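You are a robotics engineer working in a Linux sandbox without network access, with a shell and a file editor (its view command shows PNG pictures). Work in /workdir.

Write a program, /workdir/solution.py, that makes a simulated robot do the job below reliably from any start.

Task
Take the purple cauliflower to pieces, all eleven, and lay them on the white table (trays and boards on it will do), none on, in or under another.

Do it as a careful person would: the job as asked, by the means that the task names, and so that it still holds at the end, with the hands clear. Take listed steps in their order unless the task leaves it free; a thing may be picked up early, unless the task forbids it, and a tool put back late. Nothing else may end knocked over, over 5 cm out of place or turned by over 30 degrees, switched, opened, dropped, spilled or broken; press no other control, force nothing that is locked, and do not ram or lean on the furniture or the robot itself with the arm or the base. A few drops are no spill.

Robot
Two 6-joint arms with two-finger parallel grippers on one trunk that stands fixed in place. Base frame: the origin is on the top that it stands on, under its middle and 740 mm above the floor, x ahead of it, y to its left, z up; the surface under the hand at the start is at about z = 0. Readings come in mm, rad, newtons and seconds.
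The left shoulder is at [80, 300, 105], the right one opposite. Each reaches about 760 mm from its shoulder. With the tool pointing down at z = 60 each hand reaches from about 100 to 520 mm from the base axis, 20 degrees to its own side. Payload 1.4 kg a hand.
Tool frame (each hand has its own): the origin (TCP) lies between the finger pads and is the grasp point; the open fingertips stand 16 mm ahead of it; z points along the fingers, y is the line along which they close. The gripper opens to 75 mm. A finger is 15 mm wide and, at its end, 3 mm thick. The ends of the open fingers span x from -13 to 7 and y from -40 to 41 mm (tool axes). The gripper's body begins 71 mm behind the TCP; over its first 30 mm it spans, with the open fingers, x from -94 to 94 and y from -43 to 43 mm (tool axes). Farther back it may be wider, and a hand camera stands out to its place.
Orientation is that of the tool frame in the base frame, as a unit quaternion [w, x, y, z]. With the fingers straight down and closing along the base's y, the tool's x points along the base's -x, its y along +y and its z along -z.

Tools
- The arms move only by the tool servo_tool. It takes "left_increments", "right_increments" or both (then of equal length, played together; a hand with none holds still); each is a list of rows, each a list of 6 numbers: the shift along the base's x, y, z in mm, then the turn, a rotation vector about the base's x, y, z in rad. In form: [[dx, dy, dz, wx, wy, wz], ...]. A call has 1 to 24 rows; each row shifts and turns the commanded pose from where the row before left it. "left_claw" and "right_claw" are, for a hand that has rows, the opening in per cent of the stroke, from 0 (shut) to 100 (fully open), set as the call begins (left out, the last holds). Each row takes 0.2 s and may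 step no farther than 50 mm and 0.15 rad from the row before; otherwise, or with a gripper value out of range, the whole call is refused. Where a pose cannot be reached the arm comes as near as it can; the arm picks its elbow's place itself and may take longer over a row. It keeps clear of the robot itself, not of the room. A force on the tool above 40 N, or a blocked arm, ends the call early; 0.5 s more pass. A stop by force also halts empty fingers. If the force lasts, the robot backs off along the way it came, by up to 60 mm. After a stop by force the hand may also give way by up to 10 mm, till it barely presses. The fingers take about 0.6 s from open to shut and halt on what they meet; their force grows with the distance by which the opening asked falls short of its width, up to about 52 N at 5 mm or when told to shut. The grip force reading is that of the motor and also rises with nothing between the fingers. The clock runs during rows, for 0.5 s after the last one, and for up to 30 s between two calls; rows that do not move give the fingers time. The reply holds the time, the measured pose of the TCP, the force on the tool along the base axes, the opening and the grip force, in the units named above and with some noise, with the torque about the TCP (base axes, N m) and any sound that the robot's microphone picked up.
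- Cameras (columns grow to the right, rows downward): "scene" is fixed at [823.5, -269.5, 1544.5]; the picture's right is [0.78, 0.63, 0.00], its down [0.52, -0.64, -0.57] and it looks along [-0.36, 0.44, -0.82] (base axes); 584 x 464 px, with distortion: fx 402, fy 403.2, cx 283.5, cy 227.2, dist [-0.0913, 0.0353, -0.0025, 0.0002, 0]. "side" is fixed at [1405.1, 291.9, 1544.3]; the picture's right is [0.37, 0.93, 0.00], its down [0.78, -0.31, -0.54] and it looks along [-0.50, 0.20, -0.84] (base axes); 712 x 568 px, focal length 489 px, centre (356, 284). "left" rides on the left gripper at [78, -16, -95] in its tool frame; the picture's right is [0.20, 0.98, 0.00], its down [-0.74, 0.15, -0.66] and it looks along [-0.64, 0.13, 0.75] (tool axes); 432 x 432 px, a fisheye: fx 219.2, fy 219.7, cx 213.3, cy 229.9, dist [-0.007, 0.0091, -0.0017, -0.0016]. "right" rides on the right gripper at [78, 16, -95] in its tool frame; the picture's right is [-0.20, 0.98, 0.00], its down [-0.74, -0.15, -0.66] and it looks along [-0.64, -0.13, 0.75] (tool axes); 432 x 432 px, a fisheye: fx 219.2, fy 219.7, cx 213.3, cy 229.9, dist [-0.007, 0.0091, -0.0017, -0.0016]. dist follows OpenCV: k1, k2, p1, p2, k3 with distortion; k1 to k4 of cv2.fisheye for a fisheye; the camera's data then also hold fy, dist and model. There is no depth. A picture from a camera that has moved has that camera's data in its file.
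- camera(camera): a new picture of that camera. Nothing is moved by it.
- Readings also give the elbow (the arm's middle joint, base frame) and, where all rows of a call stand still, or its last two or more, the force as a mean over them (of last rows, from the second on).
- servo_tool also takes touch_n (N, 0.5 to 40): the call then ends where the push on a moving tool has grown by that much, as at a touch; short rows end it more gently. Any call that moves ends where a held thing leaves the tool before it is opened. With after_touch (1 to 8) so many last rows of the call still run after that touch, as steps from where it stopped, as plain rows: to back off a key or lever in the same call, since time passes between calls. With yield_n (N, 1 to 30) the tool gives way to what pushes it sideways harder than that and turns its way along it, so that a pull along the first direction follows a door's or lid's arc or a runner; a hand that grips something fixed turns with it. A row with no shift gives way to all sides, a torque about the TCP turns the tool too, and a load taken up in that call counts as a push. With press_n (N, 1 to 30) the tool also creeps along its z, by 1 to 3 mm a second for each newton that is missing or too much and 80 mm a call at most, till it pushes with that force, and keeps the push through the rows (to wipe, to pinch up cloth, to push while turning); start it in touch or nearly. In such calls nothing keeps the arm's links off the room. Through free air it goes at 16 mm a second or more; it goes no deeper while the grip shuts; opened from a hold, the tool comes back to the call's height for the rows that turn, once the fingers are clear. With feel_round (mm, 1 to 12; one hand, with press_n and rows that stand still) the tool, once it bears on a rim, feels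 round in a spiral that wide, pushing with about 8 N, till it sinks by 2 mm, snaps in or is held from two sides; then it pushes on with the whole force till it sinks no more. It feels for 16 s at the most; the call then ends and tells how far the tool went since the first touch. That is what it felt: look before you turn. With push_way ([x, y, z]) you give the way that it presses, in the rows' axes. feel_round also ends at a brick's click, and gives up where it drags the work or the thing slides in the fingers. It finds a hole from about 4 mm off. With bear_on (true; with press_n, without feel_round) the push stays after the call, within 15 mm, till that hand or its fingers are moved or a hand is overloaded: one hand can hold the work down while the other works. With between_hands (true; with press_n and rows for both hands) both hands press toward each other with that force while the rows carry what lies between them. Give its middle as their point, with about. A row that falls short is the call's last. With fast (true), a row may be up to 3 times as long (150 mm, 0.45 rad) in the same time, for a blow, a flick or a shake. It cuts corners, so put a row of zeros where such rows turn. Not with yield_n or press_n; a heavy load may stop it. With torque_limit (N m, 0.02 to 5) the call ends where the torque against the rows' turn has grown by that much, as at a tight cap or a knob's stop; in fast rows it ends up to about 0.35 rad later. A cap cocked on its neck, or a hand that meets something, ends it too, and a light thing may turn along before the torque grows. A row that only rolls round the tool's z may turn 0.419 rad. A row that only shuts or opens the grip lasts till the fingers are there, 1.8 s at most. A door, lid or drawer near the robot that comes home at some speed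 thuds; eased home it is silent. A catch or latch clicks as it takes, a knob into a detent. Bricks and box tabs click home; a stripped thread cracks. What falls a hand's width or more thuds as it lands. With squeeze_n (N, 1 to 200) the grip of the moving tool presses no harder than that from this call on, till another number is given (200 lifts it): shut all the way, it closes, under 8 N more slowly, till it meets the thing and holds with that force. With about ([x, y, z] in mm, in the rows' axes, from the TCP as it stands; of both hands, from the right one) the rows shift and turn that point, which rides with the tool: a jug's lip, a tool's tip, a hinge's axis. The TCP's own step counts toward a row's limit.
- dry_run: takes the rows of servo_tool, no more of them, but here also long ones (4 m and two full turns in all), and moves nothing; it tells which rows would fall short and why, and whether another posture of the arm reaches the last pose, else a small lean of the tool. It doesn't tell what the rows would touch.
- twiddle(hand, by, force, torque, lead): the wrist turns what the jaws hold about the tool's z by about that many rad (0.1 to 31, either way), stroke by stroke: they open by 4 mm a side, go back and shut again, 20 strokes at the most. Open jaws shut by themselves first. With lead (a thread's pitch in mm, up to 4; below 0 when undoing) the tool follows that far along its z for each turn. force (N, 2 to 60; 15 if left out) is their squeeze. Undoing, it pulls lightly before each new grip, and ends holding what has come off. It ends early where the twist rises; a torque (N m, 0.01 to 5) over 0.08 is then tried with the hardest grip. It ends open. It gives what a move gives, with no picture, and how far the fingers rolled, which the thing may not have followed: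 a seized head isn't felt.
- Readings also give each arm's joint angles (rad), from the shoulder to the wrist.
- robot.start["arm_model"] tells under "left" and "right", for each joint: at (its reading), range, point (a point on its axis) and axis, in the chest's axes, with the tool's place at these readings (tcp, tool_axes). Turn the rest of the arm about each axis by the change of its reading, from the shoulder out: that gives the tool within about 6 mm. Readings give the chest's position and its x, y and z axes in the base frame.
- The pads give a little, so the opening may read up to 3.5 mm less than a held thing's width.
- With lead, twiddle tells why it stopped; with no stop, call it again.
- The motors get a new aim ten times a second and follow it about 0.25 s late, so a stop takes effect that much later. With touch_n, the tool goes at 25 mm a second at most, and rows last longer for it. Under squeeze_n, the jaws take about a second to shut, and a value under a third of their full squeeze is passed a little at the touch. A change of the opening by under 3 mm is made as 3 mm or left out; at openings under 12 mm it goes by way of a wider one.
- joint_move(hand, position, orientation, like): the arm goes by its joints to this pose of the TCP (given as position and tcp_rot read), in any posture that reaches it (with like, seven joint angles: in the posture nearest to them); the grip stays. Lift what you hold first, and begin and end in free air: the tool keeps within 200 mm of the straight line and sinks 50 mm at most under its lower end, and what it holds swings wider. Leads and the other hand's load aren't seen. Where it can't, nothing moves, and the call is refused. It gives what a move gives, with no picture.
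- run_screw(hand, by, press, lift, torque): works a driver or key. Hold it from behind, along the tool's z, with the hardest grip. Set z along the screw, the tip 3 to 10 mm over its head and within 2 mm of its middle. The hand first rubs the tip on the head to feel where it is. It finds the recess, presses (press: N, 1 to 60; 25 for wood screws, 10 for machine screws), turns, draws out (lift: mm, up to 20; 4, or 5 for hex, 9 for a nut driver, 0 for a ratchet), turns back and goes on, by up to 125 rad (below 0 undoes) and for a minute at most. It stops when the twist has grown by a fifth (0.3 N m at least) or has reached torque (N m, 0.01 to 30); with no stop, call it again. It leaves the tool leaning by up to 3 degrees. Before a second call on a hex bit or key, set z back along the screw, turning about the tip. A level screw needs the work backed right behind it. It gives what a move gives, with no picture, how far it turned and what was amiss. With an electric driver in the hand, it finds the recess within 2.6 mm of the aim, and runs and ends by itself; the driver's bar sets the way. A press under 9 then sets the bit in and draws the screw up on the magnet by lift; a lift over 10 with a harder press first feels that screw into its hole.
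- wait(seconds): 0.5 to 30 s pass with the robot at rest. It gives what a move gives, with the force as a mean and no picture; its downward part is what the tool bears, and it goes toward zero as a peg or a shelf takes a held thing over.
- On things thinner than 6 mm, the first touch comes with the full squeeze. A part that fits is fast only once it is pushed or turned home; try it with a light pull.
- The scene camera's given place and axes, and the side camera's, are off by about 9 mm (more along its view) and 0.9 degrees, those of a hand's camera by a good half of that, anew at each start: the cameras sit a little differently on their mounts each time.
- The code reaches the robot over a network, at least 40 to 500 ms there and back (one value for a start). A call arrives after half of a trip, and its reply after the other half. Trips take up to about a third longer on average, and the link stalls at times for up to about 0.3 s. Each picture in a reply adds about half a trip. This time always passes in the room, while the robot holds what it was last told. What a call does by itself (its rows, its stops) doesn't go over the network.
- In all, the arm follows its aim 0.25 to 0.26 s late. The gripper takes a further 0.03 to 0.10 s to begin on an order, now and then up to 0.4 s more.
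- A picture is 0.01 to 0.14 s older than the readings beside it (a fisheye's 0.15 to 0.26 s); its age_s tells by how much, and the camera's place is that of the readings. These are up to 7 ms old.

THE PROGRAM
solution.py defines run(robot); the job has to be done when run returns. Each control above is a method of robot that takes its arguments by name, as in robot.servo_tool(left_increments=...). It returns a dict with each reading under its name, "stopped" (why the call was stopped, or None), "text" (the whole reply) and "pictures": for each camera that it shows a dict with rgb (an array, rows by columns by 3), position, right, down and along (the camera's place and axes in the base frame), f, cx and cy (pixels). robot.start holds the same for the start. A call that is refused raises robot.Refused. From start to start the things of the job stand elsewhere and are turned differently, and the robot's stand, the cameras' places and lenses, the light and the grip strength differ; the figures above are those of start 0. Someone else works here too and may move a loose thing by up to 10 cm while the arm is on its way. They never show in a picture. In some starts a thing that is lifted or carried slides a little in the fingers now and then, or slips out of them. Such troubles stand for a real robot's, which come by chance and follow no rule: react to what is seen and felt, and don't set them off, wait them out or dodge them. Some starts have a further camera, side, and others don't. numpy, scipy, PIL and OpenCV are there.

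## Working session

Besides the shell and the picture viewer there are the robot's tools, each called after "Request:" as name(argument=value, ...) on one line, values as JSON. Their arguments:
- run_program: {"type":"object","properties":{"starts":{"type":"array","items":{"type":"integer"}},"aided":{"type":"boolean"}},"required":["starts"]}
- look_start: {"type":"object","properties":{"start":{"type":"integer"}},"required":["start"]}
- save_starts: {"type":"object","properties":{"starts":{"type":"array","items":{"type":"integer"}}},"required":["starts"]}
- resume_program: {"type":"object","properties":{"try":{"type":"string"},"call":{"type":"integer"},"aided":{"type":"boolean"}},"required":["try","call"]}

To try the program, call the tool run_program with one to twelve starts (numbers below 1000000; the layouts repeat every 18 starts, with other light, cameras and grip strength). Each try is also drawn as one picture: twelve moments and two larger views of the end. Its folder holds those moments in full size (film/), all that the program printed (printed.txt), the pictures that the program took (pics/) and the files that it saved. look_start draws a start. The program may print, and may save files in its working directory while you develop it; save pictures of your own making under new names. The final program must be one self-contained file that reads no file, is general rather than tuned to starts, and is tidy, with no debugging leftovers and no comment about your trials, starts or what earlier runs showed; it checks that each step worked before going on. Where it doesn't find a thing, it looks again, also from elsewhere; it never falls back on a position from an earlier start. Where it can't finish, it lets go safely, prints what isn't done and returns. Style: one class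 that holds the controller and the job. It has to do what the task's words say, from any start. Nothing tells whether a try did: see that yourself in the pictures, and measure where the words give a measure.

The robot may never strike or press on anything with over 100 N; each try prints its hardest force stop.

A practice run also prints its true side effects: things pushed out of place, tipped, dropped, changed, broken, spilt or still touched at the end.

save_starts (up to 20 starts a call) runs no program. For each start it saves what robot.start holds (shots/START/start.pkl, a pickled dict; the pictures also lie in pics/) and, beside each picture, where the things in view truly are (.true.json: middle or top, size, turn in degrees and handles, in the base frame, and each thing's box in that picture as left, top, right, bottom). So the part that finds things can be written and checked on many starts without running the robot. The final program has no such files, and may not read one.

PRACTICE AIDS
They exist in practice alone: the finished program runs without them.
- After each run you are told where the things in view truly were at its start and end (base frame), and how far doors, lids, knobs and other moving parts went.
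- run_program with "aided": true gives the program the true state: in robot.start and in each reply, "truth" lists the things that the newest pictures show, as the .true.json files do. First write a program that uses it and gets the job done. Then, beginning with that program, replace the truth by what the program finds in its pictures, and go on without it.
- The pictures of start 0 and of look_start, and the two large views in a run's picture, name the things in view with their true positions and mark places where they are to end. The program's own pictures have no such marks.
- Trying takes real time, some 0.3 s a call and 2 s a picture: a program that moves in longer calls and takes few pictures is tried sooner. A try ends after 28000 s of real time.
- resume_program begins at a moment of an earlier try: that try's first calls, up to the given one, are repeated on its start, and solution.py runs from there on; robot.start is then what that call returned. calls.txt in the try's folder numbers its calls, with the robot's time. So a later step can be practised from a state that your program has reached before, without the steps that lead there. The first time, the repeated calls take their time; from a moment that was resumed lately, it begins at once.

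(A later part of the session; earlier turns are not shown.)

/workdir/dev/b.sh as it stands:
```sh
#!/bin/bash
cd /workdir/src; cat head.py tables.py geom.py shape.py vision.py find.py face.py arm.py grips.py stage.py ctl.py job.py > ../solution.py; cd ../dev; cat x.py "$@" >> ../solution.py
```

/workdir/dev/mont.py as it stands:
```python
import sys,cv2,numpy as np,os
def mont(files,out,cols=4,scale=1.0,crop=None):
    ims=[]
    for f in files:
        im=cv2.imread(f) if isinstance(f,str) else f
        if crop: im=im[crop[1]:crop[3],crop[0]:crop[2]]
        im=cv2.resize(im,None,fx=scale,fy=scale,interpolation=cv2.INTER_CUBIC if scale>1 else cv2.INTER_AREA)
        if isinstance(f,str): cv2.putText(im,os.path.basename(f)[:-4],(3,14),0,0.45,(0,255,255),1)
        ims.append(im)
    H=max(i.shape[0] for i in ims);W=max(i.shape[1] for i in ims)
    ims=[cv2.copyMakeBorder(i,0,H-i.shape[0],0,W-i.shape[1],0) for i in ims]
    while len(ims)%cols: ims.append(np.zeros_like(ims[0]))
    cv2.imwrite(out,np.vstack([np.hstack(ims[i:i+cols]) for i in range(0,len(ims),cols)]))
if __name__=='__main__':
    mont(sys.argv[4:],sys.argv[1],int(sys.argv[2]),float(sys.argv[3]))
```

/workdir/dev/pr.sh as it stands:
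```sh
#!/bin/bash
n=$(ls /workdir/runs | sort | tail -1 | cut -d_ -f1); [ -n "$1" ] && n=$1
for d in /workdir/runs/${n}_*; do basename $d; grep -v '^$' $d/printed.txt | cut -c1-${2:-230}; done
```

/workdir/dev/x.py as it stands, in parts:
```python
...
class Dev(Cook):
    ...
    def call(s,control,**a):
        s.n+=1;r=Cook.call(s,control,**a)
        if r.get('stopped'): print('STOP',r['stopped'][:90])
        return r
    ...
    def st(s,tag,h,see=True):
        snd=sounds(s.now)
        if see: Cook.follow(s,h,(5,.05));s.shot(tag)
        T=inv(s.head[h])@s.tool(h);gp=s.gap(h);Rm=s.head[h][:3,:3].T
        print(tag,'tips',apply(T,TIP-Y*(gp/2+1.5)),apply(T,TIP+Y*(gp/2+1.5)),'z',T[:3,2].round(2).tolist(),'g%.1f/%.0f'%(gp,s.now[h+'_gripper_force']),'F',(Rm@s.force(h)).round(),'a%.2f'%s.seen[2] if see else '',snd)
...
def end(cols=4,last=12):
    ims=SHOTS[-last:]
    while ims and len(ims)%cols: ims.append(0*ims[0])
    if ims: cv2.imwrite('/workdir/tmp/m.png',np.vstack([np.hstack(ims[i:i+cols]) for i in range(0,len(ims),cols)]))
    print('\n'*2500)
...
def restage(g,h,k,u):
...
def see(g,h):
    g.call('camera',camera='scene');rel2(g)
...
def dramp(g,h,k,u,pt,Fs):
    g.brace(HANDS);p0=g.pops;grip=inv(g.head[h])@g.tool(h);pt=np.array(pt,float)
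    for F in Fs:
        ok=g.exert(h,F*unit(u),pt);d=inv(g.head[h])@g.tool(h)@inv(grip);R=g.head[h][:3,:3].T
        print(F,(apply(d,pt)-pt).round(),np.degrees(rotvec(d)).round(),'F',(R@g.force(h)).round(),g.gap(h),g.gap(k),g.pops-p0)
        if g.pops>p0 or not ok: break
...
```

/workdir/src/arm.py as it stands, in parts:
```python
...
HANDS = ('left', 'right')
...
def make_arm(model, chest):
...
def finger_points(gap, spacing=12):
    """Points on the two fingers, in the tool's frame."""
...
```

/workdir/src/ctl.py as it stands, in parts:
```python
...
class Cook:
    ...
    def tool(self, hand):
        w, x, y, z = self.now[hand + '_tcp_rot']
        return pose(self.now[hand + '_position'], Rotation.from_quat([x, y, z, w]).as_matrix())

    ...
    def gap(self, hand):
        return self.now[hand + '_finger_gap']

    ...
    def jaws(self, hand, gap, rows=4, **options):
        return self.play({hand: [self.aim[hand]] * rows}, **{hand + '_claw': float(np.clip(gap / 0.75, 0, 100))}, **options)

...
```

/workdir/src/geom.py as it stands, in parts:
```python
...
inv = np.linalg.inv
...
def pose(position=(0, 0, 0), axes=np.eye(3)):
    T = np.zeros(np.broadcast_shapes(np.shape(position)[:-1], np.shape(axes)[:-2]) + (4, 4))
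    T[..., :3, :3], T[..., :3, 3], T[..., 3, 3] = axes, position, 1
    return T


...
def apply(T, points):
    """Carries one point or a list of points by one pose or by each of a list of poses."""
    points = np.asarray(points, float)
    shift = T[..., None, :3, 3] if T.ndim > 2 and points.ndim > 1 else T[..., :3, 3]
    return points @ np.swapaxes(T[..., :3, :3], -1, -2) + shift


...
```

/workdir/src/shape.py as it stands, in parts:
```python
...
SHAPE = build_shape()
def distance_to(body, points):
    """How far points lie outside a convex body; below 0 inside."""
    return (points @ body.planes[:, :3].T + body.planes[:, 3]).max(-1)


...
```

Request:
resume_program(try="085_start0", call=192, aided=true)

```text
start 0: the program ran to its end; ended at 273 s after 11 calls; force stops 0; side effects: cf core is still touched; floret p2 is still touched; floret p8 is still touched; picture: runs/111_start0/film.png
truly, at the start (base frame, mm): white table top [468.0, -45.0, 0.0], turned 0.0 degrees; purple cauliflower middle [436.0, 103.0, 31.0], turned 4.0 degrees; purple floret middle [498.0, 108.0, 30.0], turned 4.0 degrees; purple floret middle [487.0, 105.0, 55.0], turned 4.0 degrees; purple floret middle [488.0, 82.0, 33.0], turned 4.0 degrees; purple floret middle [461.0, 104.0, 71.0], turned 4.0 degrees; purple floret middle [467.0, 81.0, 56.0], turned 4.0 degrees; purple floret middle [464.0, 65.0, 32.0], turned 4.0 degrees; purple floret middle [435.0, 95.0, 67.0], turned 4.0 degrees; purple floret middle [438.0, 69.0, 38.0], turned 4.0 degrees; purple floret middle [417.0, 98.0, 55.0], turned 4.0 degrees; purple floret middle [419.0, 80.0, 35.0], turned 4.0 degrees; yellow parts board middle [458.0, 87.0, 6.0], turned -176.0 degrees
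truly, at the end (base frame, mm): white table top [468.0, -45.0, 0.0], turned 0.0 degrees; purple cauliflower middle [343.0, -126.0, 285.0], turned -16.0 degrees; purple floret middle [403.0, -142.0, 286.0], turned -16.0 degrees; purple floret middle [385.0, -161.0, 277.0], turned -16.0 degrees; purple floret middle [392.0, -136.0, 261.0], turned -15.0 degrees; purple floret middle [387.0, 297.0, 27.0], turned -97.0 degrees; purple floret middle [366.0, -150.0, 255.0], turned -16.0 degrees; purple floret middle [365.0, -123.0, 245.0], turned -16.0 degrees; purple floret middle [499.0, 282.0, 20.0], turned -88.0 degrees; purple floret middle [415.0, 41.0, 115.0], turned 7.0 degrees; purple floret middle [318.0, -141.0, 275.0], turned -16.0 degrees; purple floret middle [325.0, -117.0, 262.0], turned -16.0 degrees; yellow parts board middle [458.0, 87.0, 6.0], turned -176.0 degrees
```

```bash
cd /workdir; bash dev/pr.sh
```

```text
111_start0
down in M [-0.2, 0.27, 0.94] ABCEFHIJK
    only 10
down in M [-0.13, -0.13, 0.98]
    only 10
down in M [-0.05, -0.53, 0.85]
    only 10
down in M [0.05, -0.84, 0.55]
    only 10
    only 10
    only 10
```

```bash
cd /workdir; cat > dev/f14.py <<'E'
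def run(robot):
    g=Dev(robot,'c0_loneA');h,k='left','right';VERB[0]=0
    g.jaws(k,0,4,squeeze_n=200)
    restage(g,h,k,Z)
    dramp(g,h,k,Z,[52,-14,15],(8,14,18,21,24,27,30,33,36))
    see(g,h)
    end()
E
bash dev/b.sh f14.py
```

```text
(no output)
```

Request:
resume_program(try="100_start0", call=252, aided=true)

```text
start 0: the program ran to its end; ended at 401 s after 9 calls; force stops 0; side effects: cf core is still touched; floret p1 is still touched; picture: runs/112_start0/film.png
truly, at the start (base frame, mm): white table top [468.0, -45.0, 0.0], turned 0.0 degrees; purple cauliflower middle [436.0, 103.0, 31.0], turned 4.0 degrees; purple floret middle [498.0, 108.0, 30.0], turned 4.0 degrees; purple floret middle [487.0, 105.0, 55.0], turned 4.0 degrees; purple floret middle [488.0, 82.0, 33.0], turned 4.0 degrees; purple floret middle [461.0, 104.0, 71.0], turned 4.0 degrees; purple floret middle [467.0, 81.0, 56.0], turned 4.0 degrees; purple floret middle [464.0, 65.0, 32.0], turned 4.0 degrees; purple floret middle [435.0, 95.0, 67.0], turned 4.0 degrees; purple floret middle [438.0, 69.0, 38.0], turned 4.0 degrees; purple floret middle [417.0, 98.0, 55.0], turned 4.0 degrees; purple floret middle [419.0, 80.0, 35.0], turned 4.0 degrees; yellow parts board middle [458.0, 87.0, 6.0], turned -176.0 degrees
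truly, at the end (base frame, mm): white table top [468.0, -45.0, 0.0], turned 0.0 degrees; purple cauliflower middle [449.0, -4.0, 106.0], turned -175.0 degrees; purple floret middle [364.0, 39.0, 313.0], turned -145.0 degrees; purple floret middle [302.0, 254.0, 14.0], turned 66.0 degrees; purple floret middle [261.0, 135.0, 26.0], turned 134.0 degrees; purple floret middle [387.0, 297.0, 27.0], turned -97.0 degrees; purple floret middle [495.0, 131.0, 28.0], turned -117.0 degrees; purple floret middle [424.0, 31.0, 88.0], turned -175.0 degrees; purple floret middle [511.0, 262.0, 26.0], turned -98.0 degrees; purple floret middle [448.0, 30.0, 99.0], turned -175.0 degrees; purple floret middle [465.0, 9.0, 129.0], turned -175.0 degrees; purple floret middle [467.0, 19.0, 103.0], turned -175.0 degrees; yellow parts board middle [458.0, 87.0, 6.0], turned -176.0 degrees
```

```bash
cd /workdir; bash dev/pr.sh
```

```text
112_start0
lag 0.7471521791474253
-> 0.47196234693434713 [-0.8 18.  69.2] [-12.3  31.2 -17.6]
lag [np.float64(0.36644522367339805), np.float64(0.44471138114570313)]
8 [ 2. -2.  5.] [-0.  0.  1.] F [ 1.  2. -4.] 25.3 36.6 0
14 [ 2. -3.  7.] [-0.  0.  2.] F [ 2.  1. -9.] 25.3 36.6 0
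18 [ 2. -3.  9.] [-0.  0.  2.] F [  2.   1. -12.] 25.3 36.6 0
21 [ 2. -4. 10.] [-0.  0.  2.] F [  1.   2. -16.] 25.3 36.6 0
24 [ 3. -5. 13.] [-2.  1.  2.] F [  2.   2. -18.] 25.3 36.6 0
27 [ -1.  27. 228.] [ 8. 22. 20.] F [-0. -1.  0.] 25.3 36.3 1
     A[-7, 39, 219]
```

```bash
cd /workdir; cat > dev/f14.py <<'E'
def run(robot):
    g=Dev(robot,'c0_preE');h,k='left','right';VERB[0]=0
    ims=[g.call('camera',camera=a)['pictures'][a]['rgb'][...,::-1] for a in HANDS]
    cv2.imwrite('/workdir/tmp/m.png',np.hstack([cv2.resize(i[100:350,90:340],None,fx=2.6,fy=2.6,interpolation=cv2.INTER_CUBIC) for i in ims]))
    g.st('hold',k,False)
    for a in HANDS:
        P=apply(inv(g.head[a])@g.tool(a),finger_points(g.gap(a),3));print(a,{n:round(distance_to(SHAPE.bodies[n],P).min(),1) for n in g.parts})
    print('\n'*2500)
E
bash dev/b.sh f14.py
```

```text
(no output)
```

Request:
resume_program(try="099_start0", call=222, aided=true)

```text
start 0: the program ran to its end; ended at 340 s after 2 calls; force stops 0; side effects: cf core is still touched; floret p5 is still touched; picture: runs/113_start0/film.png
truly, at the start (base frame, mm): white table top [468.0, -45.0, 0.0], turned 0.0 degrees; purple cauliflower middle [436.0, 103.0, 31.0], turned 4.0 degrees; purple floret middle [498.0, 108.0, 30.0], turned 4.0 degrees; purple floret middle [487.0, 105.0, 55.0], turned 4.0 degrees; purple floret middle [488.0, 82.0, 33.0], turned 4.0 degrees; purple floret middle [461.0, 104.0, 71.0], turned 4.0 degrees; purple floret middle [467.0, 81.0, 56.0], turned 4.0 degrees; purple floret middle [464.0, 65.0, 32.0], turned 4.0 degrees; purple floret middle [435.0, 95.0, 67.0], turned 4.0 degrees; purple floret middle [438.0, 69.0, 38.0], turned 4.0 degrees; purple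 floret middle [417.0, 98.0, 55.0], turned 4.0 degrees; purple floret middle [419.0, 80.0, 35.0], turned 4.0 degrees; yellow parts board middle [458.0, 87.0, 6.0], turned -176.0 degrees
truly, at the end (base frame, mm): white table top [468.0, -45.0, 0.0], turned 0.0 degrees; purple cauliflower middle [312.0, -31.0, 182.0], turned 169.0 degrees; purple floret middle [260.0, -22.0, 214.0], turned 169.0 degrees; purple floret middle [302.0, 254.0, 14.0], turned 66.0 degrees; purple floret middle [261.0, 135.0, 26.0], turned 134.0 degrees; purple floret middle [387.0, 297.0, 27.0], turned -97.0 degrees; purple floret middle [294.0, 8.0, 196.0], turned 169.0 degrees; purple floret middle [282.0, 3.0, 171.0], turned 169.0 degrees; purple floret middle [511.0, 262.0, 26.0], turned -98.0 degrees; purple floret middle [307.0, -2.0, 164.0], turned 169.0 degrees; purple floret middle [339.0, -17.0, 182.0], turned 169.0 degrees; purple floret middle [324.0, -16.0, 160.0], turned 169.0 degrees; yellow parts board middle [458.0, 87.0, 6.0], turned -176.0 degrees
```

```bash
cd /workdir; bash dev/pr.sh
```

```text
113_start0
hold tips [ 16.5 -17.   -0.9] [ 18.1 -18.6  38.7] z [-0.24, -0.97, -0.03] g36.6/42 F [-0.  1. -0.]  
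left {'A': np.float64(18.4), 'E': np.float64(-8.4), 'F': np.float64(6.0), 'H': np.float64(7.1), 'I': np.float64(22.5), 'J': np.float64(19.0), 'K': np.float64(18.0)}
right {'A': np.float64(16.6), 'E': np.float64(1.4), 'F': np.float64(15.7), 'H': np.float64(14.0), 'I': np.float64(6.8), 'J': np.float64(14.0), 'K': np.float64(-1.7)}
```

View /workdir/tmp/m.png

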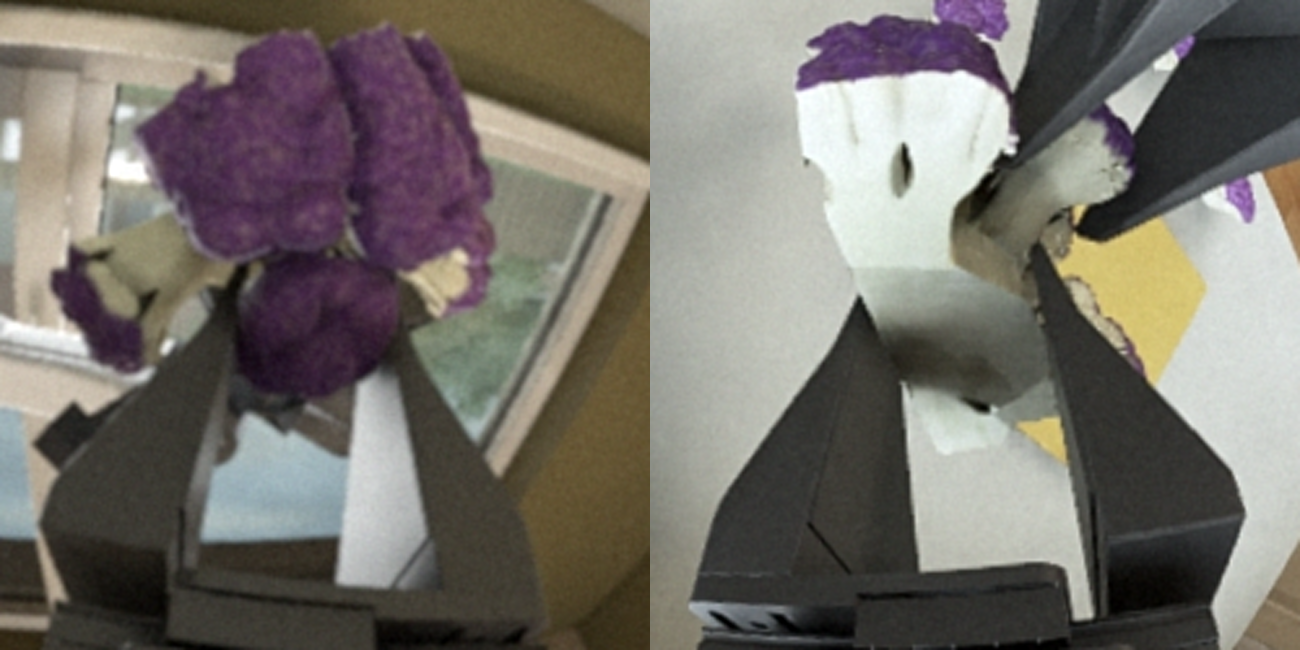

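```bash
cd /workdir; cat src/grips.py src/stage.py; cat dev/load.py; python3 -c "
exec(open('dev/load.py').read())
import pickle
st=pickle.load(open('/workdir/shots/0/start.pkl','rb'));a=make_arm(st['arm_model']['left'],pose(st['chest position'],np.array(st['chest axes']).T))
print(a.lengths,a.wrist,a.limits.round(2),a.points.round(),a.home)
"
```

```text
# ---------------------------------------------------------------- grips, in the head's frame

GRID_CORNER, GRID_STEP = np.array([-70.0, -110, -24]), 2.0
PAD = np.array([(x, 0, z) for z, edge in ((15, -3), (11, -7), (7, -11), (3, -14), (-2, -19), (-8, -24), (-16, -31))
                for x in np.linspace(7, edge, 4)])


@functools.lru_cache(None)
def distance_grid(name):
    cells = GRID_CORNER + GRID_STEP * np.moveaxis(np.indices((90, 68, 68)), 0, -1)
    return np.array([distance_to(SHAPE.bodies[name], layer) for layer in cells], np.float32)


def room_in(parts, points):
    """How far points lie from the nearest of some parts, up to 22 mm."""
    grid = functools.reduce(np.minimum, map(distance_grid, parts), np.full((90, 68, 68), 22, np.float32))
    return ndimage.map_coordinates(grid, np.moveaxis((points - GRID_CORNER) / GRID_STEP, -1, 0), order=1, cval=22)


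def close_on(name, T):
    """What the pads of tools at T meet when they shut on a part.

    Returns the poses centred on it, its widths, its surface's normals under the two pads, and where the pads touch it."""
    planes = SHAPE.bodies[name].planes
    height, slope = apply(T, PAD) @ planes[:, :3].T + planes[:, 3], (T[:, :3, 1] @ planes[:, :3].T)[:, None]
    crossing = -height / np.where(np.abs(slope) < 1e-6, 1e-6, slope)
    far, near = np.where(slope > -1e-6, crossing, 999), np.where(slope > -1e-6, 999, -crossing)
    hit, sides, normals, touches = far.min(2) + near.min(2) > 0, [], [], []
    for reach in (far, near):
        out = np.where(hit, reach.min(2), -999)
        share = np.exp(out - out.max(1, keepdims=True))
        share /= share.sum(1, keepdims=True)
        sides.append(out.max(1))
        normals.append(unit((planes[reach.argmin(2), :3] * share[..., None]).sum(1)))
        touches.append(share @ PAD)
    return T @ pose(np.outer(sides[0] - sides[1], Y) / 2), sides[0] + sides[1], np.stack(normals, 1), np.stack(touches, 1)


def judge_grips(name, parts, T, obstacles):
    """Centres tools on a floret. Returns their poses, the widths between the pads, and how faulty each grip is."""
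    axis, rest = SHAPE.axis[name], parts.replace(name, '')
    T, width, normals, touch = (np.concatenate(column) for column in zip(*(close_on(name, some) for some in np.array_split(T, 8))))
    width = width.clip(1, 75)
    room = np.min([room_in(rest, apply(back(T, way), finger_points(width + extra, 5))).min(1)
                   for way, extra in ((0, 0), (0, 14), (15, 14))], 0)
    apart = np.min([obstacles.query(apply(back(T, way), finger_points(width + 14)), distance_upper_bound=30)[0].min(1)
                    for way in (0, 25)], 0)
    slope = np.arccos(np.abs(dot(normals, T[:, None, :3, 1])).clip(0, 1)).max(1)
    taper = (normals @ axis).mean(1)
    depth = TIP[2] - touch[..., 2].max(1)
    skew = norm(touch[:, 0] - touch[:, 1], axis=1) / width
    fault = ((slope / 0.35) ** 2 + (np.maximum(0, taper + 0.05) / 0.2) ** 2 + (skew / 0.3) ** 2 + (T[:, :3, 1] @ axis / 0.3) ** 2
             + (np.maximum(0, 14 - depth) / 4) ** 2 + (np.maximum(0, 9 - room) / 4) ** 2 + 3 * np.maximum(0, 2 - room)
             + (np.maximum(0, 20 - apart) / 4) ** 2 + (np.maximum(0, width - 56) / 3) ** 2 + 99 * (width < 15)
             + 1 + T[:, :3, 2] @ axis)
    global DBG; DBG=room,depth,slope,skew,apart,taper,touch
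    return T, width, fault


def free_grips(name, parts, obstacles, random):
    """Grips round a floret for which no finger has to be worked into a seam: poses, widths and faults, best first."""
    axis, body, count = SHAPE.axis[name], SHAPE.bodies[name], 1600
    R = frame(-axis + random.normal(0, 0.4, (count, 3)), random.normal(size=(count, 3)))
    centre = HEART + axis * (dot(body.middle - HEART, axis) - 4) + random.normal(0, 4, (count, 3))
    T, width, fault = judge_grips(name, parts, pose(centre - R @ [-4, 0, 3], R), obstacles)
    best = np.argsort(fault)[:60]
    T, width, fault = T[best], width[best], fault[best]
    for size in (1.0, 0.7, 0.5, 0.3):
        steps = pose(random.normal(0, 4 * size, (6, 60, 3)), rot(random.normal(0, 0.12 * size, (360, 3))).reshape(6, 60, 3, 3))
        tried = [np.concatenate([old, new]) for old, new in zip((T, width, fault), judge_grips(name, parts, (T @ steps).reshape(-1, 4, 4), obstacles))]
        best = tried[2].reshape(7, 60).argmin(0) * 60 + np.arange(60)
        T, width, fault = (column[best] for column in tried)
    best = np.argsort(fault)
    return T[best], width[best], fault[best]


# Where a finger can be worked into the seam beside a floret: the floret, the one that must be gone, the point on the
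# seam, the tool's z and y, the width from there to the free side, and the fault of such a grip.
SEAMS = [('D', '', [26, -43, 70], [-0.15, 0.2, -0.96], [0.12, -1, 0], 41, 2.0),
         ('G', 'D', [-22, -15, 69], [0.24, 0.25, -0.94], [-0.96, 0, -0.25], 31, 2.0),
         ('B', 'D', [75, -13, 36], [-0.72, 0.23, -0.66], [0.68, 0.05, -0.73], 42, 2.0),
         ('B', '', [61, -44, 42], [-0.62, 0.38, -0.68], [0, -0.87, -0.49], 50, 2.5),
         ('I', '', [-32, -39, 38], [0.6, 0.37, -0.71], [0, -0.89, -0.45], 48, 2.5),
         ('J', '', [-32, -38, 40], [0.6, 0.71, -0.37], [0, 0.45, 0.89], 48, 2.5)]


def grips_on(name, parts, obstacles, random):
    """Ways to take a floret: the tool's pose, the opening to come with, the fault, and the side of the finger, if any,
    that has to be worked into a seam."""
    grips = [SimpleNamespace(pose=T, gap=min(width + 16, 75), fault=fault, seam=0)
             for T, width, fault in zip(*free_grips(name, parts, obstacles, random))]
    for floret, gone, point, z, y, width, fault in SEAMS:
        if floret == name and not set(gone) & set(parts):
            axes = frame(z, y)
            middle = point - axes[:, 1] * ((width + 8) / 2 + 1.5)
            grips += [SimpleNamespace(pose=pose(middle - R @ TIP, R), gap=width + 8, fault=fault, seam=side)
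                      for side, R in ((1, axes), (-1, axes @ FLIP[:3, :3]))]
    return grips


# ---------------------------------------------------------------- where the two hands work together

PULL = 38.0  # N, the hardest pull on a floret
LAG = 0.46  # rad; an arm counts as blocked when a joint is much farther than this from its aim
KNUCKLES = np.array([(0, 0, 16), (-90, -50, -70), (-90, 50, -70), (10, -55, -70), (10, 55, -70), (100, 0, -105),
                     (-80, 0, -205), (-10, 0, -205), (-45, -36, -205), (-45, 36, -205)], float)


def hold_grips():
    """The two ways to take the core from the upright cut face, between its underside and the seat of floret D."""
    axes = frame([[-0.26, -1, 0], [0.26, -1, 0]], np.array([Z, -Z]))
    return pose([[19.5, -17, 17.5], [16.5, -17, 17.5]] - axes @ TIP, axes)


def strain_cost(arm, T, point, force):
    """How awkward it is for an arm to reach tool poses and to pull there; also the middle line of the arm."""
    angles, margin = posture(arm, T)
    bent = angles + strain(arm, angles, point, force)
    (_, joints, _), (sprung, sprung_joints, _) = forward(arm, angles), forward(arm, bent)
    away, away_margin = posture(arm, back(T, 60))
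    margin = np.min([margin, away_margin, np.minimum(bent - arm.limits[0], arm.limits[1] - bent).min(1)], 0)
    points = np.concatenate([apply(T, KNUCKLES), apply(sprung, KNUCKLES), apply(sprung, [[0, 0, 70]])], 1)
    links = np.concatenate([joints[:, 2:], sprung_joints[:, 2:], forward(arm, away)[1][:, 2:]], 1)
    room = np.min([points[..., 2].min(1) - 80, links[..., 2].min(1) - 110, elbow_room(points) - 30, elbow_room(links) - 60], 0)
    jump = norm(sprung[:, :3, 3] - T[:, :3, 3], axis=1)
    cost = (np.maximum(0, 0.2 - margin) / 0.06) ** 2 + (np.maximum(0, -room) / 8) ** 2 + jump / 60
    cost += (np.maximum(0, np.abs(bent - angles).max(1) - LAG + 0.03) / 0.04) ** 2
    return cost, angles, np.concatenate([joints[:, 2:], (joints[:, 2:3] + joints[:, 3:4]) / 2], 1)


def stage(arms, grips, faults, axis, random, near=None):
    """A pose of the head in which one arm can hold it and the other can pull along an axis.

    Each arm has a choice of grips. Returns the pose, the number of each arm's grip, and the cost."""
    count = 4000
    T = pose(random.uniform([250, -120, 130], [500, 120, 280], (count, 3)), Rotation.random(count, random).as_matrix())
    picks = np.stack([random.integers(len(choice), size=count) for choice in grips], 1)
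    for spread in np.geomspace(0.5, 0.04, 7):
        force, heart = PULL * T[:, :3, :3] @ axis, apply(T, HEART)
        fits = [strain_cost(arm, T @ choice[pick], heart, sign * force)
                for arm, choice, pick, sign in zip(arms, grips, picks.T, (-1, 1))]
        room = norm(fits[0][2][:, :, None] - fits[1][2][:, None], axis=3).min((1, 2))
        cost = fits[0][0] + fits[1][0] + faults[picks[:, 1]] + (np.maximum(0, 130 - room) / 10) ** 2 + heart[:, 2] / 150
        cost += (heart[:, 1] / 150) ** 2
        if near is not None:
            cost += 0.15 * norm(fits[near[0]][1] - near[1], axis=1)
        best = np.argsort(cost)[:int(300 * spread)]
        result = T[best[0]], picks[best[0]], cost[best[0]]
        parents = np.resize(best, 1500)
        T, picks, size = T[parents], picks[parents], spread * (np.arange(1500) >= len(best))[:, None]
        T = pose(T[:, :3, 3] + 100 * size * random.normal(size=(1500, 3)), rot(size * random.normal(size=(1500, 3))) @ T[:, :3, :3])
        fresh = random.random(1500) < 0.5 * size[:, 0]
        picks[fresh, 1] = random.integers(len(grips[1]), size=fresh.sum())
    return result
import pickle,time,sys,json,glob,os
for _f in('head','tables','geom','shape','vision','find','face','arm','grips','stage'): exec(open('/workdir/src/%s.py'%_f).read())
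sys.path.insert(0,'/workdir/dev')
from mont import mont
np.set_printoptions(suppress=True,precision=1,linewidth=200)
def overlay(view,T,parts,size=130,zoom=2,text=''):
    mask=render(view,T,parts)[0];im=view.soft.clip(0,255).astype(np.uint8)[...,::-1].copy()
    c=project(view,apply(T,np.mean([SHAPE.bodies[n].middle for n in parts],0))).astype(int).clip(0,431)
    im=cv2.resize(cv2.copyMakeBorder(im,size,size,size,size,0)[c[1]:c[1]+2*size,c[0]:c[0]+2*size],None,fx=zoom,fy=zoom,interpolation=cv2.INTER_CUBIC)
    m=cv2.resize(cv2.copyMakeBorder(mask,size,size,size,size,0)[c[1]:c[1]+2*size,c[0]:c[0]+2*size],None,fx=zoom,fy=zoom)
    cv2.drawContours(im,cv2.findContours((m>0.5).astype(np.uint8),cv2.RETR_LIST,cv2.CHAIN_APPROX_NONE)[0],-1,(0,255,0),1)
    cv2.putText(im,text,(3,14),0,0.5,(0,0,255),1);return im
def start_of(n):
    s=pickle.load(open('/workdir/shots/%d/start.pkl'%n,'rb'));s['truth']=json.load(open('/workdir/shots/%d/pics/000_scene.true.json'%n))['things'];return s
def tool_of(s,h):
    q=s[h+'_tcp_rot'];return pose(s[h+'_position'],Rotation.from_quat([*q[1:],q[0]]).as_matrix())
def Mtruth(r):
    c=[t for t in r['truth'] if t['name']=='purple cauliflower'][0];return pose(c['centre'],rot(np.radians(c['yaw'])*Z))@pose([0,19.5,-19.5])
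from PIL import Image
def pic(f):
    d=json.load(open(f[:-4]+'.json'));d['rgb']=np.array(Image.open(f).convert('RGB'));return d
def over2(view,T,B,parts,zoom=1.0,text=''):
    mask=render(view,T,parts)[0];im=cv2.resize(view.soft.clip(0,255).astype(np.uint8)[...,::-1].copy(),None,fx=zoom,fy=zoom);m=cv2.resize(mask,None,fx=zoom,fy=zoom)
    cv2.drawContours(im,cv2.findContours((m>0.5).astype(np.uint8),cv2.RETR_LIST,cv2.CHAIN_APPROX_NONE)[0],-1,(0,255,0),1)
    if B is not None:
        p,o,f,g=board_matches(view,B,5)
        for q,k in zip(project(view,apply(B,p)),g): cv2.circle(im,tuple(((q+.5)*zoom-.5).round().astype(int).tolist()),1,(255,0,0) if k else (0,0,255),-1)
    cv2.putText(im,text,(3,14),0,0.5,(0,0,255),1);return im
def overf(view,T,parts,size=120,zoom=2,text=''):
    im=view.soft.clip(0,255).astype(np.uint8)[...,::-1].copy();p=project(view,apply(T,face_edges(parts)[0]));c=p.mean(0).astype(int).clip(0,431)
    im=cv2.resize(cv2.copyMakeBorder(im,size,size,size,size,0)[c[1]:c[1]+2*size,c[0]:c[0]+2*size],None,fx=zoom,fy=zoom,interpolation=cv2.INTER_CUBIC)
    for q in (p-c+size+.5)*zoom-.5: cv2.circle(im,tuple(q.round().astype(int).tolist()),1,(0,0,255),-1)
    cv2.putText(im,text,(3,14),0,0.5,(255,0,0),1);return im
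[264.  252.3  74. ] [ -44.1   -0.1 -166.3] [[-2.6 -1.5  0.  -1.5  0.  -2.1]
 [ 3.   2.1  3.   1.5  3.1  2.1]] [[ 60. 300.  64.]
 [ 80. 300. 105.]
 [190. 299. 345.]
 [442. 297. 357.]
 [482. 296. 283.]
 [442. 296. 248.]] [0.  0.4 1.3 1.4 1.6 0. ]
```

```bash
cd /workdir; cat src/vision.py src/find.py; cat dev/f1.py
```

```text
# ---------------------------------------------------------------- pictures

def make_view(picture):
    rgb = np.asarray(picture['rgb']).astype(np.float32)
    soft = cv2.GaussianBlur(rgb, (0, 0), 0.7)
    white = soft[(soft.min(2) > 0.75 * soft.max(2)) & (soft.min(2) > 0.6 * np.percentile(soft, 85))]
    if len(white) > 1000:
        soft *= np.median(white.mean(1, keepdims=True) / white, 0)
    red, green, blue = soft[..., 0], soft[..., 1], soft[..., 2]
    purple = (np.minimum(red, blue) - green) / (np.maximum(red, blue) + 15)
    yellow = ((red + green) / 2 - blue) / (red + 15) * (green > 0.62 * red)
    mask = cv2.morphologyEx((purple > 0.11).astype(np.uint8), cv2.MORPH_OPEN, np.ones((2, 2)))
    return SimpleNamespace(
        grey=rgb.mean(2), soft=soft, purple=purple, yellow=yellow,
        mask=cv2.morphologyEx(mask, cv2.MORPH_CLOSE, np.ones((7, 7))),
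        dark=((soft.max(2) < 0.42 * np.percentile(soft, 85)) & (purple < 0.11)).astype(np.float32),
        focal=np.array([picture['f'], picture.get('fy', picture['f'])]), centre=np.array([picture['cx'], picture['cy']]),
        fisheye=picture.get('model') == 'fisheye', dist=np.array(picture.get('dist', np.zeros(5)), float),
        pose=pose(picture['position'], square(np.column_stack([picture['right'], picture['down'], picture['along']]))))


def project(view, points):
    """Pixels of points that are given in the camera's frame."""
    k = view.dist
    if view.fisheye:
        off = np.hypot(points[..., 0], points[..., 1]) + 1e-9
        angle = np.arctan2(off, points[..., 2])
        a = np.minimum(angle ** 2, 2.0)
        flat = points[..., :2] * (angle * (1 + a * (k[0] + a * (k[1] + a * (k[2] + a * k[3])))) / off)[..., None]
    else:
        x, y = points[..., 0] / points[..., 2], points[..., 1] / points[..., 2]
        r = np.minimum(x * x + y * y, 2.0)
        gain = 1 + r * (k[0] + r * (k[1] + r * k[4]))
        flat = np.stack([x * gain + 2 * k[2] * x * y + k[3] * (r + 2 * x * x),
                         y * gain + 2 * k[3] * x * y + k[2] * (r + 2 * y * y)], -1)
    return flat * view.focal + view.centre


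def rays(view, pixels):
    """Directions, in the camera's frame, in which pixels are seen."""
    want = flat = (np.asarray(pixels, float) - view.centre) / view.focal
    for _ in range(8):
        size = norm(flat, axis=-1, keepdims=True) + 1e-9
        way = np.concatenate([flat * np.sin(size) / size, np.cos(size)] if view.fisheye else [flat, size * 0 + 1], -1)
        flat = flat + want - (project(view, way) - view.centre) / view.focal
    return unit(way)


def sample(image, pixels):
    pixels = np.asarray(pixels, float)
    return ndimage.map_coordinates(image, [pixels[..., 1], pixels[..., 0]], order=1, mode='nearest')


def within(view, pixels, margin=3):
    return ((pixels > margin) & (pixels < np.array(view.grey.shape[::-1]) - 1 - margin)).all(-1)


def contrast(image, mask, scale):
    """The detail of a picture at one scale inside a mask, evened out in strength."""
    def blur(values, sigma):
        return cv2.GaussianBlur(values * mask, (0, 0), sigma) / (cv2.GaussianBlur(mask, (0, 0), sigma) + 1e-4)
    detail = blur(image, 0.3 * scale) - blur(image, 1.2 * scale)
    return detail / (np.sqrt(blur(detail ** 2, 2 * scale)) + 0.03)


def render(view, T, parts):
    """Draws the purple of the parts of a head at T in the camera's frame: its mask, its shade and the cells seen."""
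    eye = inv(T)[:3, 3]
    facing = (unit(eye - SHAPE.cells) * SHAPE.normals).sum(1)
    seen = np.flatnonzero(np.isin(SHAPE.owner, list(parts)) & (facing > -0.1))
    for name in parts:
        hidden = hidden_by(SHAPE.bodies[name], SHAPE.cells[seen] + 2 * SHAPE.normals[seen], eye)
        seen = seen[~hidden | (SHAPE.owner[seen] == name)]
    seen = seen[np.argsort(-norm(SHAPE.cells[seen] - eye, axis=1))]
    corners = np.round(16 * project(view, apply(T, SHAPE.nodes))).astype(np.int32)[SHAPE.quads[seen]]
    shade = np.zeros_like(view.grey)
    for quad, value in zip(corners, 1 + SHAPE.shade[seen]):
        cv2.fillConvexPoly(shade, quad, value, cv2.LINE_4, 4)
    return (shade > 0).astype(np.float32), shade, seen, facing[seen]


def edge_matches(view, image, pixels, out, reach, least):
    """The pixels where an image falls off most steeply along the outward directions, and whether it does so enough."""
    steps = np.arange(-reach - 2, reach + 2.1, 0.5)
    line = pixels[:, None] + out[:, None] * steps[:, None]
    values = sample(cv2.GaussianBlur(image.astype(np.float32), (0, 0), 1.0), line)
    drop = values[:, :-8] - values[:, 8:]
    best = (drop * (1 - 0.25 * np.abs(steps[4:-4]) / reach)).argmax(1)
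    near = np.clip(drop - 0.6 * drop[np.arange(len(drop)), best, None], 0, None) * (np.abs(np.arange(drop.shape[1]) - best[:, None]) < 5)
    found = pixels + out * (near @ steps[4:-4] / (near.sum(1) + 1e-9))[:, None]
    return found, (near.max(1, initial=0) > 0.4 * least) & (sample(view.dark, found + 3 * out) < 0.5) & within(view, found)


def outline_matches(view, T, mask, seen, reach):
    """Points on the drawn purple's outline, its outward direction there, and where the real outline lies, if it does."""
    points = SHAPE.nodes[np.unique(SHAPE.quads[seen])]
    pixels = project(view, apply(T, points))
    soft = cv2.GaussianBlur(cv2.morphologyEx(mask, cv2.MORPH_CLOSE, np.ones((7, 7))), (0, 0), 2.0)
    level = sample(soft, pixels)
    rim = np.flatnonzero((level < 0.68) & within(view, pixels) & (sample(ndimage.maximum_filter(view.dark, 5), pixels) < 0.5))
    rim = rim[np.argsort(level[rim])]
    rim = rim[np.unique(pixels[rim] // 5, axis=0, return_index=True)[1]]
    out = -unit(np.stack([sample(slope, pixels[rim]) for slope in np.gradient(soft)[::-1]], -1))
    return points[rim], out, *edge_matches(view, view.mask, pixels[rim], out, reach, 0.55)


def board_matches(view, B, reach):
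    """Likewise for the outline of the board, whose top is at B in the camera's frame."""
    eye, points, outward = inv(B)[:3, 3], [], []
    for way in (X, Y, -X, -Y):
        edge = way * BOARD - Z * BOARD * (eye @ way > np.abs(way) @ BOARD)
        points.append(edge + np.linspace(-0.9, 0.9, 25)[:, None] * np.cross(Z, way) * BOARD)
        outward.append(np.tile(way, (25, 1)))
    points, outward = np.vstack(points), np.vstack(outward)
    pixels = project(view, apply(B, points))
    out = unit(project(view, apply(B, points + np.cross(Z, outward))) - pixels)[:, ::-1] * [-1, 1]
    found, good = edge_matches(view, view.yellow.clip(0, None), pixels, out, reach, 0.17)
    return points, out, found, good & (sample(view.mask, found + 3 * out) < 0.5) & within(view, pixels)


def patch_matches(real, drawn, pixels, reach):
    """Where the patches of the drawn picture round some pixels lie in the real one, and how alike they are."""
    half = 8 + reach // 3
    pad = half + reach
    real, drawn = np.pad(real, pad), np.pad(drawn, pad)
    found, alike = pixels.copy(), np.zeros(len(pixels))
    for i, (x, y) in enumerate(np.round(pixels).astype(int) + pad):
        score = cv2.matchTemplate(real[y - pad:y + pad + 1, x - pad:x + pad + 1],
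                                  drawn[y - half:y + half + 1, x - half:x + half + 1], cv2.TM_CCORR_NORMED)
        _, best, _, (u, v) = cv2.minMaxLoc(score)
        if 0 < u < 2 * reach and 0 < v < 2 * reach:
            low, high = score[[v, v - 1], [u - 1, u]], score[[v, v + 1], [u + 1, u]]
            found[i] += np.array([u, v]) - reach + 0.5 * (high - low) / (2 * best - low - high + 1e-9)
            alike[i] = best
    return found, alike


def track(view, T, B, parts, slack=(10.0, 0.08), reaches=(27, 12, 5, 3)):
    """Fits the poses of the head (T) and of the board that it lies on (B, or None) in the camera's frame to a picture.

    Returns both, and the share of the head's outline that fits."""
    start, light, real_mask = T, np.log(view.grey + 10), view.mask.astype(np.float32)
    middle = np.mean([SHAPE.bodies[name].middle for name in parts], 0)
    trust = np.r_[np.repeat(1 / np.array(slack), 3), 0.02, 0.02, 2]
    for reach in reaches:
        mask, shade, seen, facing = render(view, T, parts)
        edge, out, found, good = outline_matches(view, T, mask, seen, reach)
        if good.sum() < 8:
            return start, B, 0.0
        cells = SHAPE.cells[seen[facing > 0.3]]
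        pixels = project(view, apply(T, cells))
        pick = np.flatnonzero(within(view, pixels) & (sample(ndimage.minimum_filter(mask, 7), pixels) > 0.5))
        pick = pick[np.unique(pixels[pick] // (9 + reach // 3), axis=0, return_index=True)[1]]
        scale = 2.8 + 0.08 * reach
        real, drawn = contrast(light, real_mask, scale) * real_mask, contrast(shade, mask, scale) * mask
        spots, alike = patch_matches(real, drawn, pixels[pick], reach)
        matches = [(edge, out, found, 0.6 * good)]
        matches += [(cells[pick], np.tile(way, (len(pick), 1)), spots, np.clip(3 * (alike - 0.45), 0, 1)) for way in np.eye(2)]
        rim = board_matches(view, T if B is None else B, reach + 2)
        matches.append((*rim[:3], rim[3] * (B is not None)))
        points, ways, targets, weight = (np.concatenate(column) for column in zip(*matches))
        on_board = np.arange(len(points)) >= len(points) - len(rim[0])
        for width in np.geomspace(reach, 0.7 + reach / 20, 12):
            plane = T if B is None else B
            there, pivot = np.where(on_board[:, None], apply(plane, points), apply(T, points)), apply(T, middle)
            now = project(view, there)
            slopes = 10 * np.stack([((project(view, there + 0.1 * way) - now) * ways).sum(1) for way in (X, Y, Z)], 1)
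            miss = ((targets - now) * ways).sum(1)
            off = np.where(on_board | (np.arange(len(points)) < len(edge)), miss, norm(targets - now, axis=1))
            w = weight / (1 + (off / width) ** 2) / max(1, width / 3)
            turning = np.cross(there - pivot, slopes)
            sliding = np.c_[slopes @ plane[:3, :2], turning @ plane[:3, 2]] * on_board[:, None]
            back = np.r_[apply(start, middle) - pivot, rotvec(start[:3, :3] @ T[:3, :3].T), 0, 0, 0]
            rows = np.vstack([np.c_[slopes, turning, sliding] * w[:, None], np.diag(trust)])
            step = np.linalg.lstsq(rows, np.r_[miss * w, back * trust], rcond=None)[0]
            motion = pose(step[:3]) @ about(pivot, step[3:6])
            T = motion @ T
            if B is not None:
                B = motion @ pose(B[:3, :2] @ step[6:8]) @ about(pivot, step[8] * B[:3, 2]) @ B
    pixel = norm(apply(T, middle)) / view.focal[0]
    return T, B, float(np.mean(good / (1 + (miss[:len(edge)] / max(1.5, 1.2 / pixel)) ** 2)))


def blobs(view, least):
    """The purple patches of a picture, the largest first, each as its pixels."""
    count, labels, stats, _ = cv2.connectedComponentsWithStats(view.mask)
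    order = [i for i in np.argsort(-stats[:, cv2.CC_STAT_AREA]) if i and stats[i, cv2.CC_STAT_AREA] >= least]
    return [np.argwhere(labels == i)[:, ::-1].astype(float) for i in order]


def at_height(view, camera, pixels, height):
    """Where the rays through pixels meet a level plane."""
    ways = rays(view, pixels) @ camera[:3, :3].T
    return camera[:3, 3] + ways * ((height - camera[2, 3]) / np.minimum(ways[..., 2:], -0.02))


def find_board(view, camera, near):
    """The pose of the top of the yellow board round a point, roughly; None if there is none."""
    grid = np.stack(np.meshgrid(np.arange(-240, 241, 3.0), np.arange(-240, 241, 3.0), [0]), -1)[:, :, 0] + [*near[:2], BOARD[2]]
    pixels = project(view, apply(inv(camera), grid))
    known = within(view, pixels) & (sample(view.dark + view.mask, pixels) < 0.5)
    vote = (np.clip((sample(view.yellow, pixels) - 0.22) * 10, -1, 1) * known).astype(np.float32)
    tried = []
    for turn in np.radians(np.arange(0, 180, 4)):
        inside = (np.abs((grid - grid[80, 80])[25:-25, 25:-25] @ rot(turn * Z)) < BOARD).all(-1)
        _, score, _, (u, v) = cv2.minMaxLoc(cv2.filter2D(vote, -1, inside.astype(np.float32) / inside.sum()))
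        tried.append((score, pose(grid[v, u], rot(turn * Z))))
    score, B = max(tried, key=lambda item: item[0])
    return B if score > 0.25 else None


def recognise(view, camera, blob, parts, rests, board):
    """Finds the head that makes a purple patch by trying it in each resting pose at every turn round the vertical."""
    real = np.zeros_like(view.grey)
    real[blob[:, 1].astype(int), blob[:, 0].astype(int)] = 1
    tried = []
    for rest in rests:
        for turn in np.radians(np.arange(0, 360, 15)):
            T = pose(axes=rot(turn * Z)) @ rest
            dome = apply(T, SHAPE.cells[np.isin(SHAPE.owner, list(parts))]).mean(0)
            T = pose(at_height(view, camera, blob.mean(0), dome[2]) - dome) @ T
            for again in (True, False):
                mask = render(view, inv(camera) @ T, parts)[0]
                if again and mask.any():
                    real_at, drawn_at = at_height(view, camera, [blob.mean(0), np.argwhere(mask).mean(0)[::-1]], dome[2])
                    T = pose(real_at - drawn_at) @ T
            tried.append(((mask * real).sum() / np.maximum(mask, real).sum(), T))
    best, B = (None, None, 0.0), None if board is None else inv(camera) @ board
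    for _, T in sorted(tried, key=lambda item: -item[0])[:8]:
        best = max(best, track(view, inv(camera) @ T, B, parts, (10, 0.1), (20, 10, 5, 3)), key=lambda fit: fit[2])
        if best[2] > 0.7:
            break
    return best


def fingertip(view, apex, root):
    """The pixel of a dark fingertip's apex before a light ground, near where apex and root of the finger are expected."""
    along = unit(apex - root)
    across = np.array([-along[1], along[0]])
    ahead, aside = np.arange(-45, 30, 0.25), np.arange(-32, 32.1, 0.25)
    strip = sample(cv2.GaussianBlur(view.grey, (0, 0), 0.5), apex + ahead[:, None, None] * along + aside[:, None] * across)
    light, dark, base = np.percentile(strip[-120:], 60), np.percentile(strip[:80], 8), slice(0, 40)
    for _ in range(2):
        labels, count = ndimage.label(strip < (light + dark) / 2)
        sizes = np.bincount(labels[base].ravel(), minlength=count + 2)
        finger = labels == 1 + sizes[1:].argmax()
        top = np.flatnonzero(finger.any(1)).max(initial=0)
        if not 60 < top < len(ahead) - 24:
            return None
        column = np.nonzero(finger[top - 6:top + 1])[1].mean()
        light = np.median(strip[top + 8:top + 24, max(0, int(column) - 20):int(column) + 20])
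        dark, base = np.percentile(strip[top - 60:top][finger[top - 60:top]], 25), slice(top - 60, top - 20)
    return apex + ahead[top] * along + (aside[0] + 0.25 * column) * across


def true_mount(view, mount, gap):
    """Corrects a hand camera's pose in the tool's frame by where the two fingertips show; None if they do not fit."""
    tips = np.array([[7, side * (gap / 2 + 1.3), 16] for side in (-1, 1)])
    expected = [project(view, apply(inv(mount), points)) for points in (tips, tips * [1, 1.12, 1] - 30 * Z)]
    seen = [fingertip(view, apex, root) for apex, root in zip(*expected)]
    if seen[0] is None or seen[1] is None:
        return None

    def moved(x):
        return pose(mount[:3, 3] + x[:3], rot(np.radians(x[3:])) @ mount[:3, :3])

    def misses(x):
        return np.r_[(project(view, apply(inv(moved(x)), tips)) - seen).ravel() / 0.4, x[:3] / 6, x[3:] / 0.4]

    fit = least_squares(misses, np.zeros(6))
    return moved(fit.x) if np.abs(fit.fun).max() < 3 else None
def run(robot):
    g=Dev(robot);M=Mtruth(robot.start);h='left' if M[1,3]>-60 else 'right'
    g.travel(h,g.eye_pose(h,np.array([280,0,0.]),330))
    v,cam=g.picture(h);b=blobs(v,150);c=at_height(v,cam,b[0].mean(0),55);print(len(b),c,M[:3,3])
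    g.travel(h,g.eye_pose(h,c,210))
    v,cam=g.picture(h);b=blobs(v,150);T,a,n=recognise(v,cam,b[0],g.parts,[pose([0,0,12])]);g.head[h]=cam@T;print(a,n,(inv(M)@cam@T)[:3,3],np.degrees(rotvec(inv(M)@cam@T)),[m[:3,3] for m in g.mounts[h]])
    g.keep('w%d'%round(M[0,3]))
    print('\n'*2500)
```

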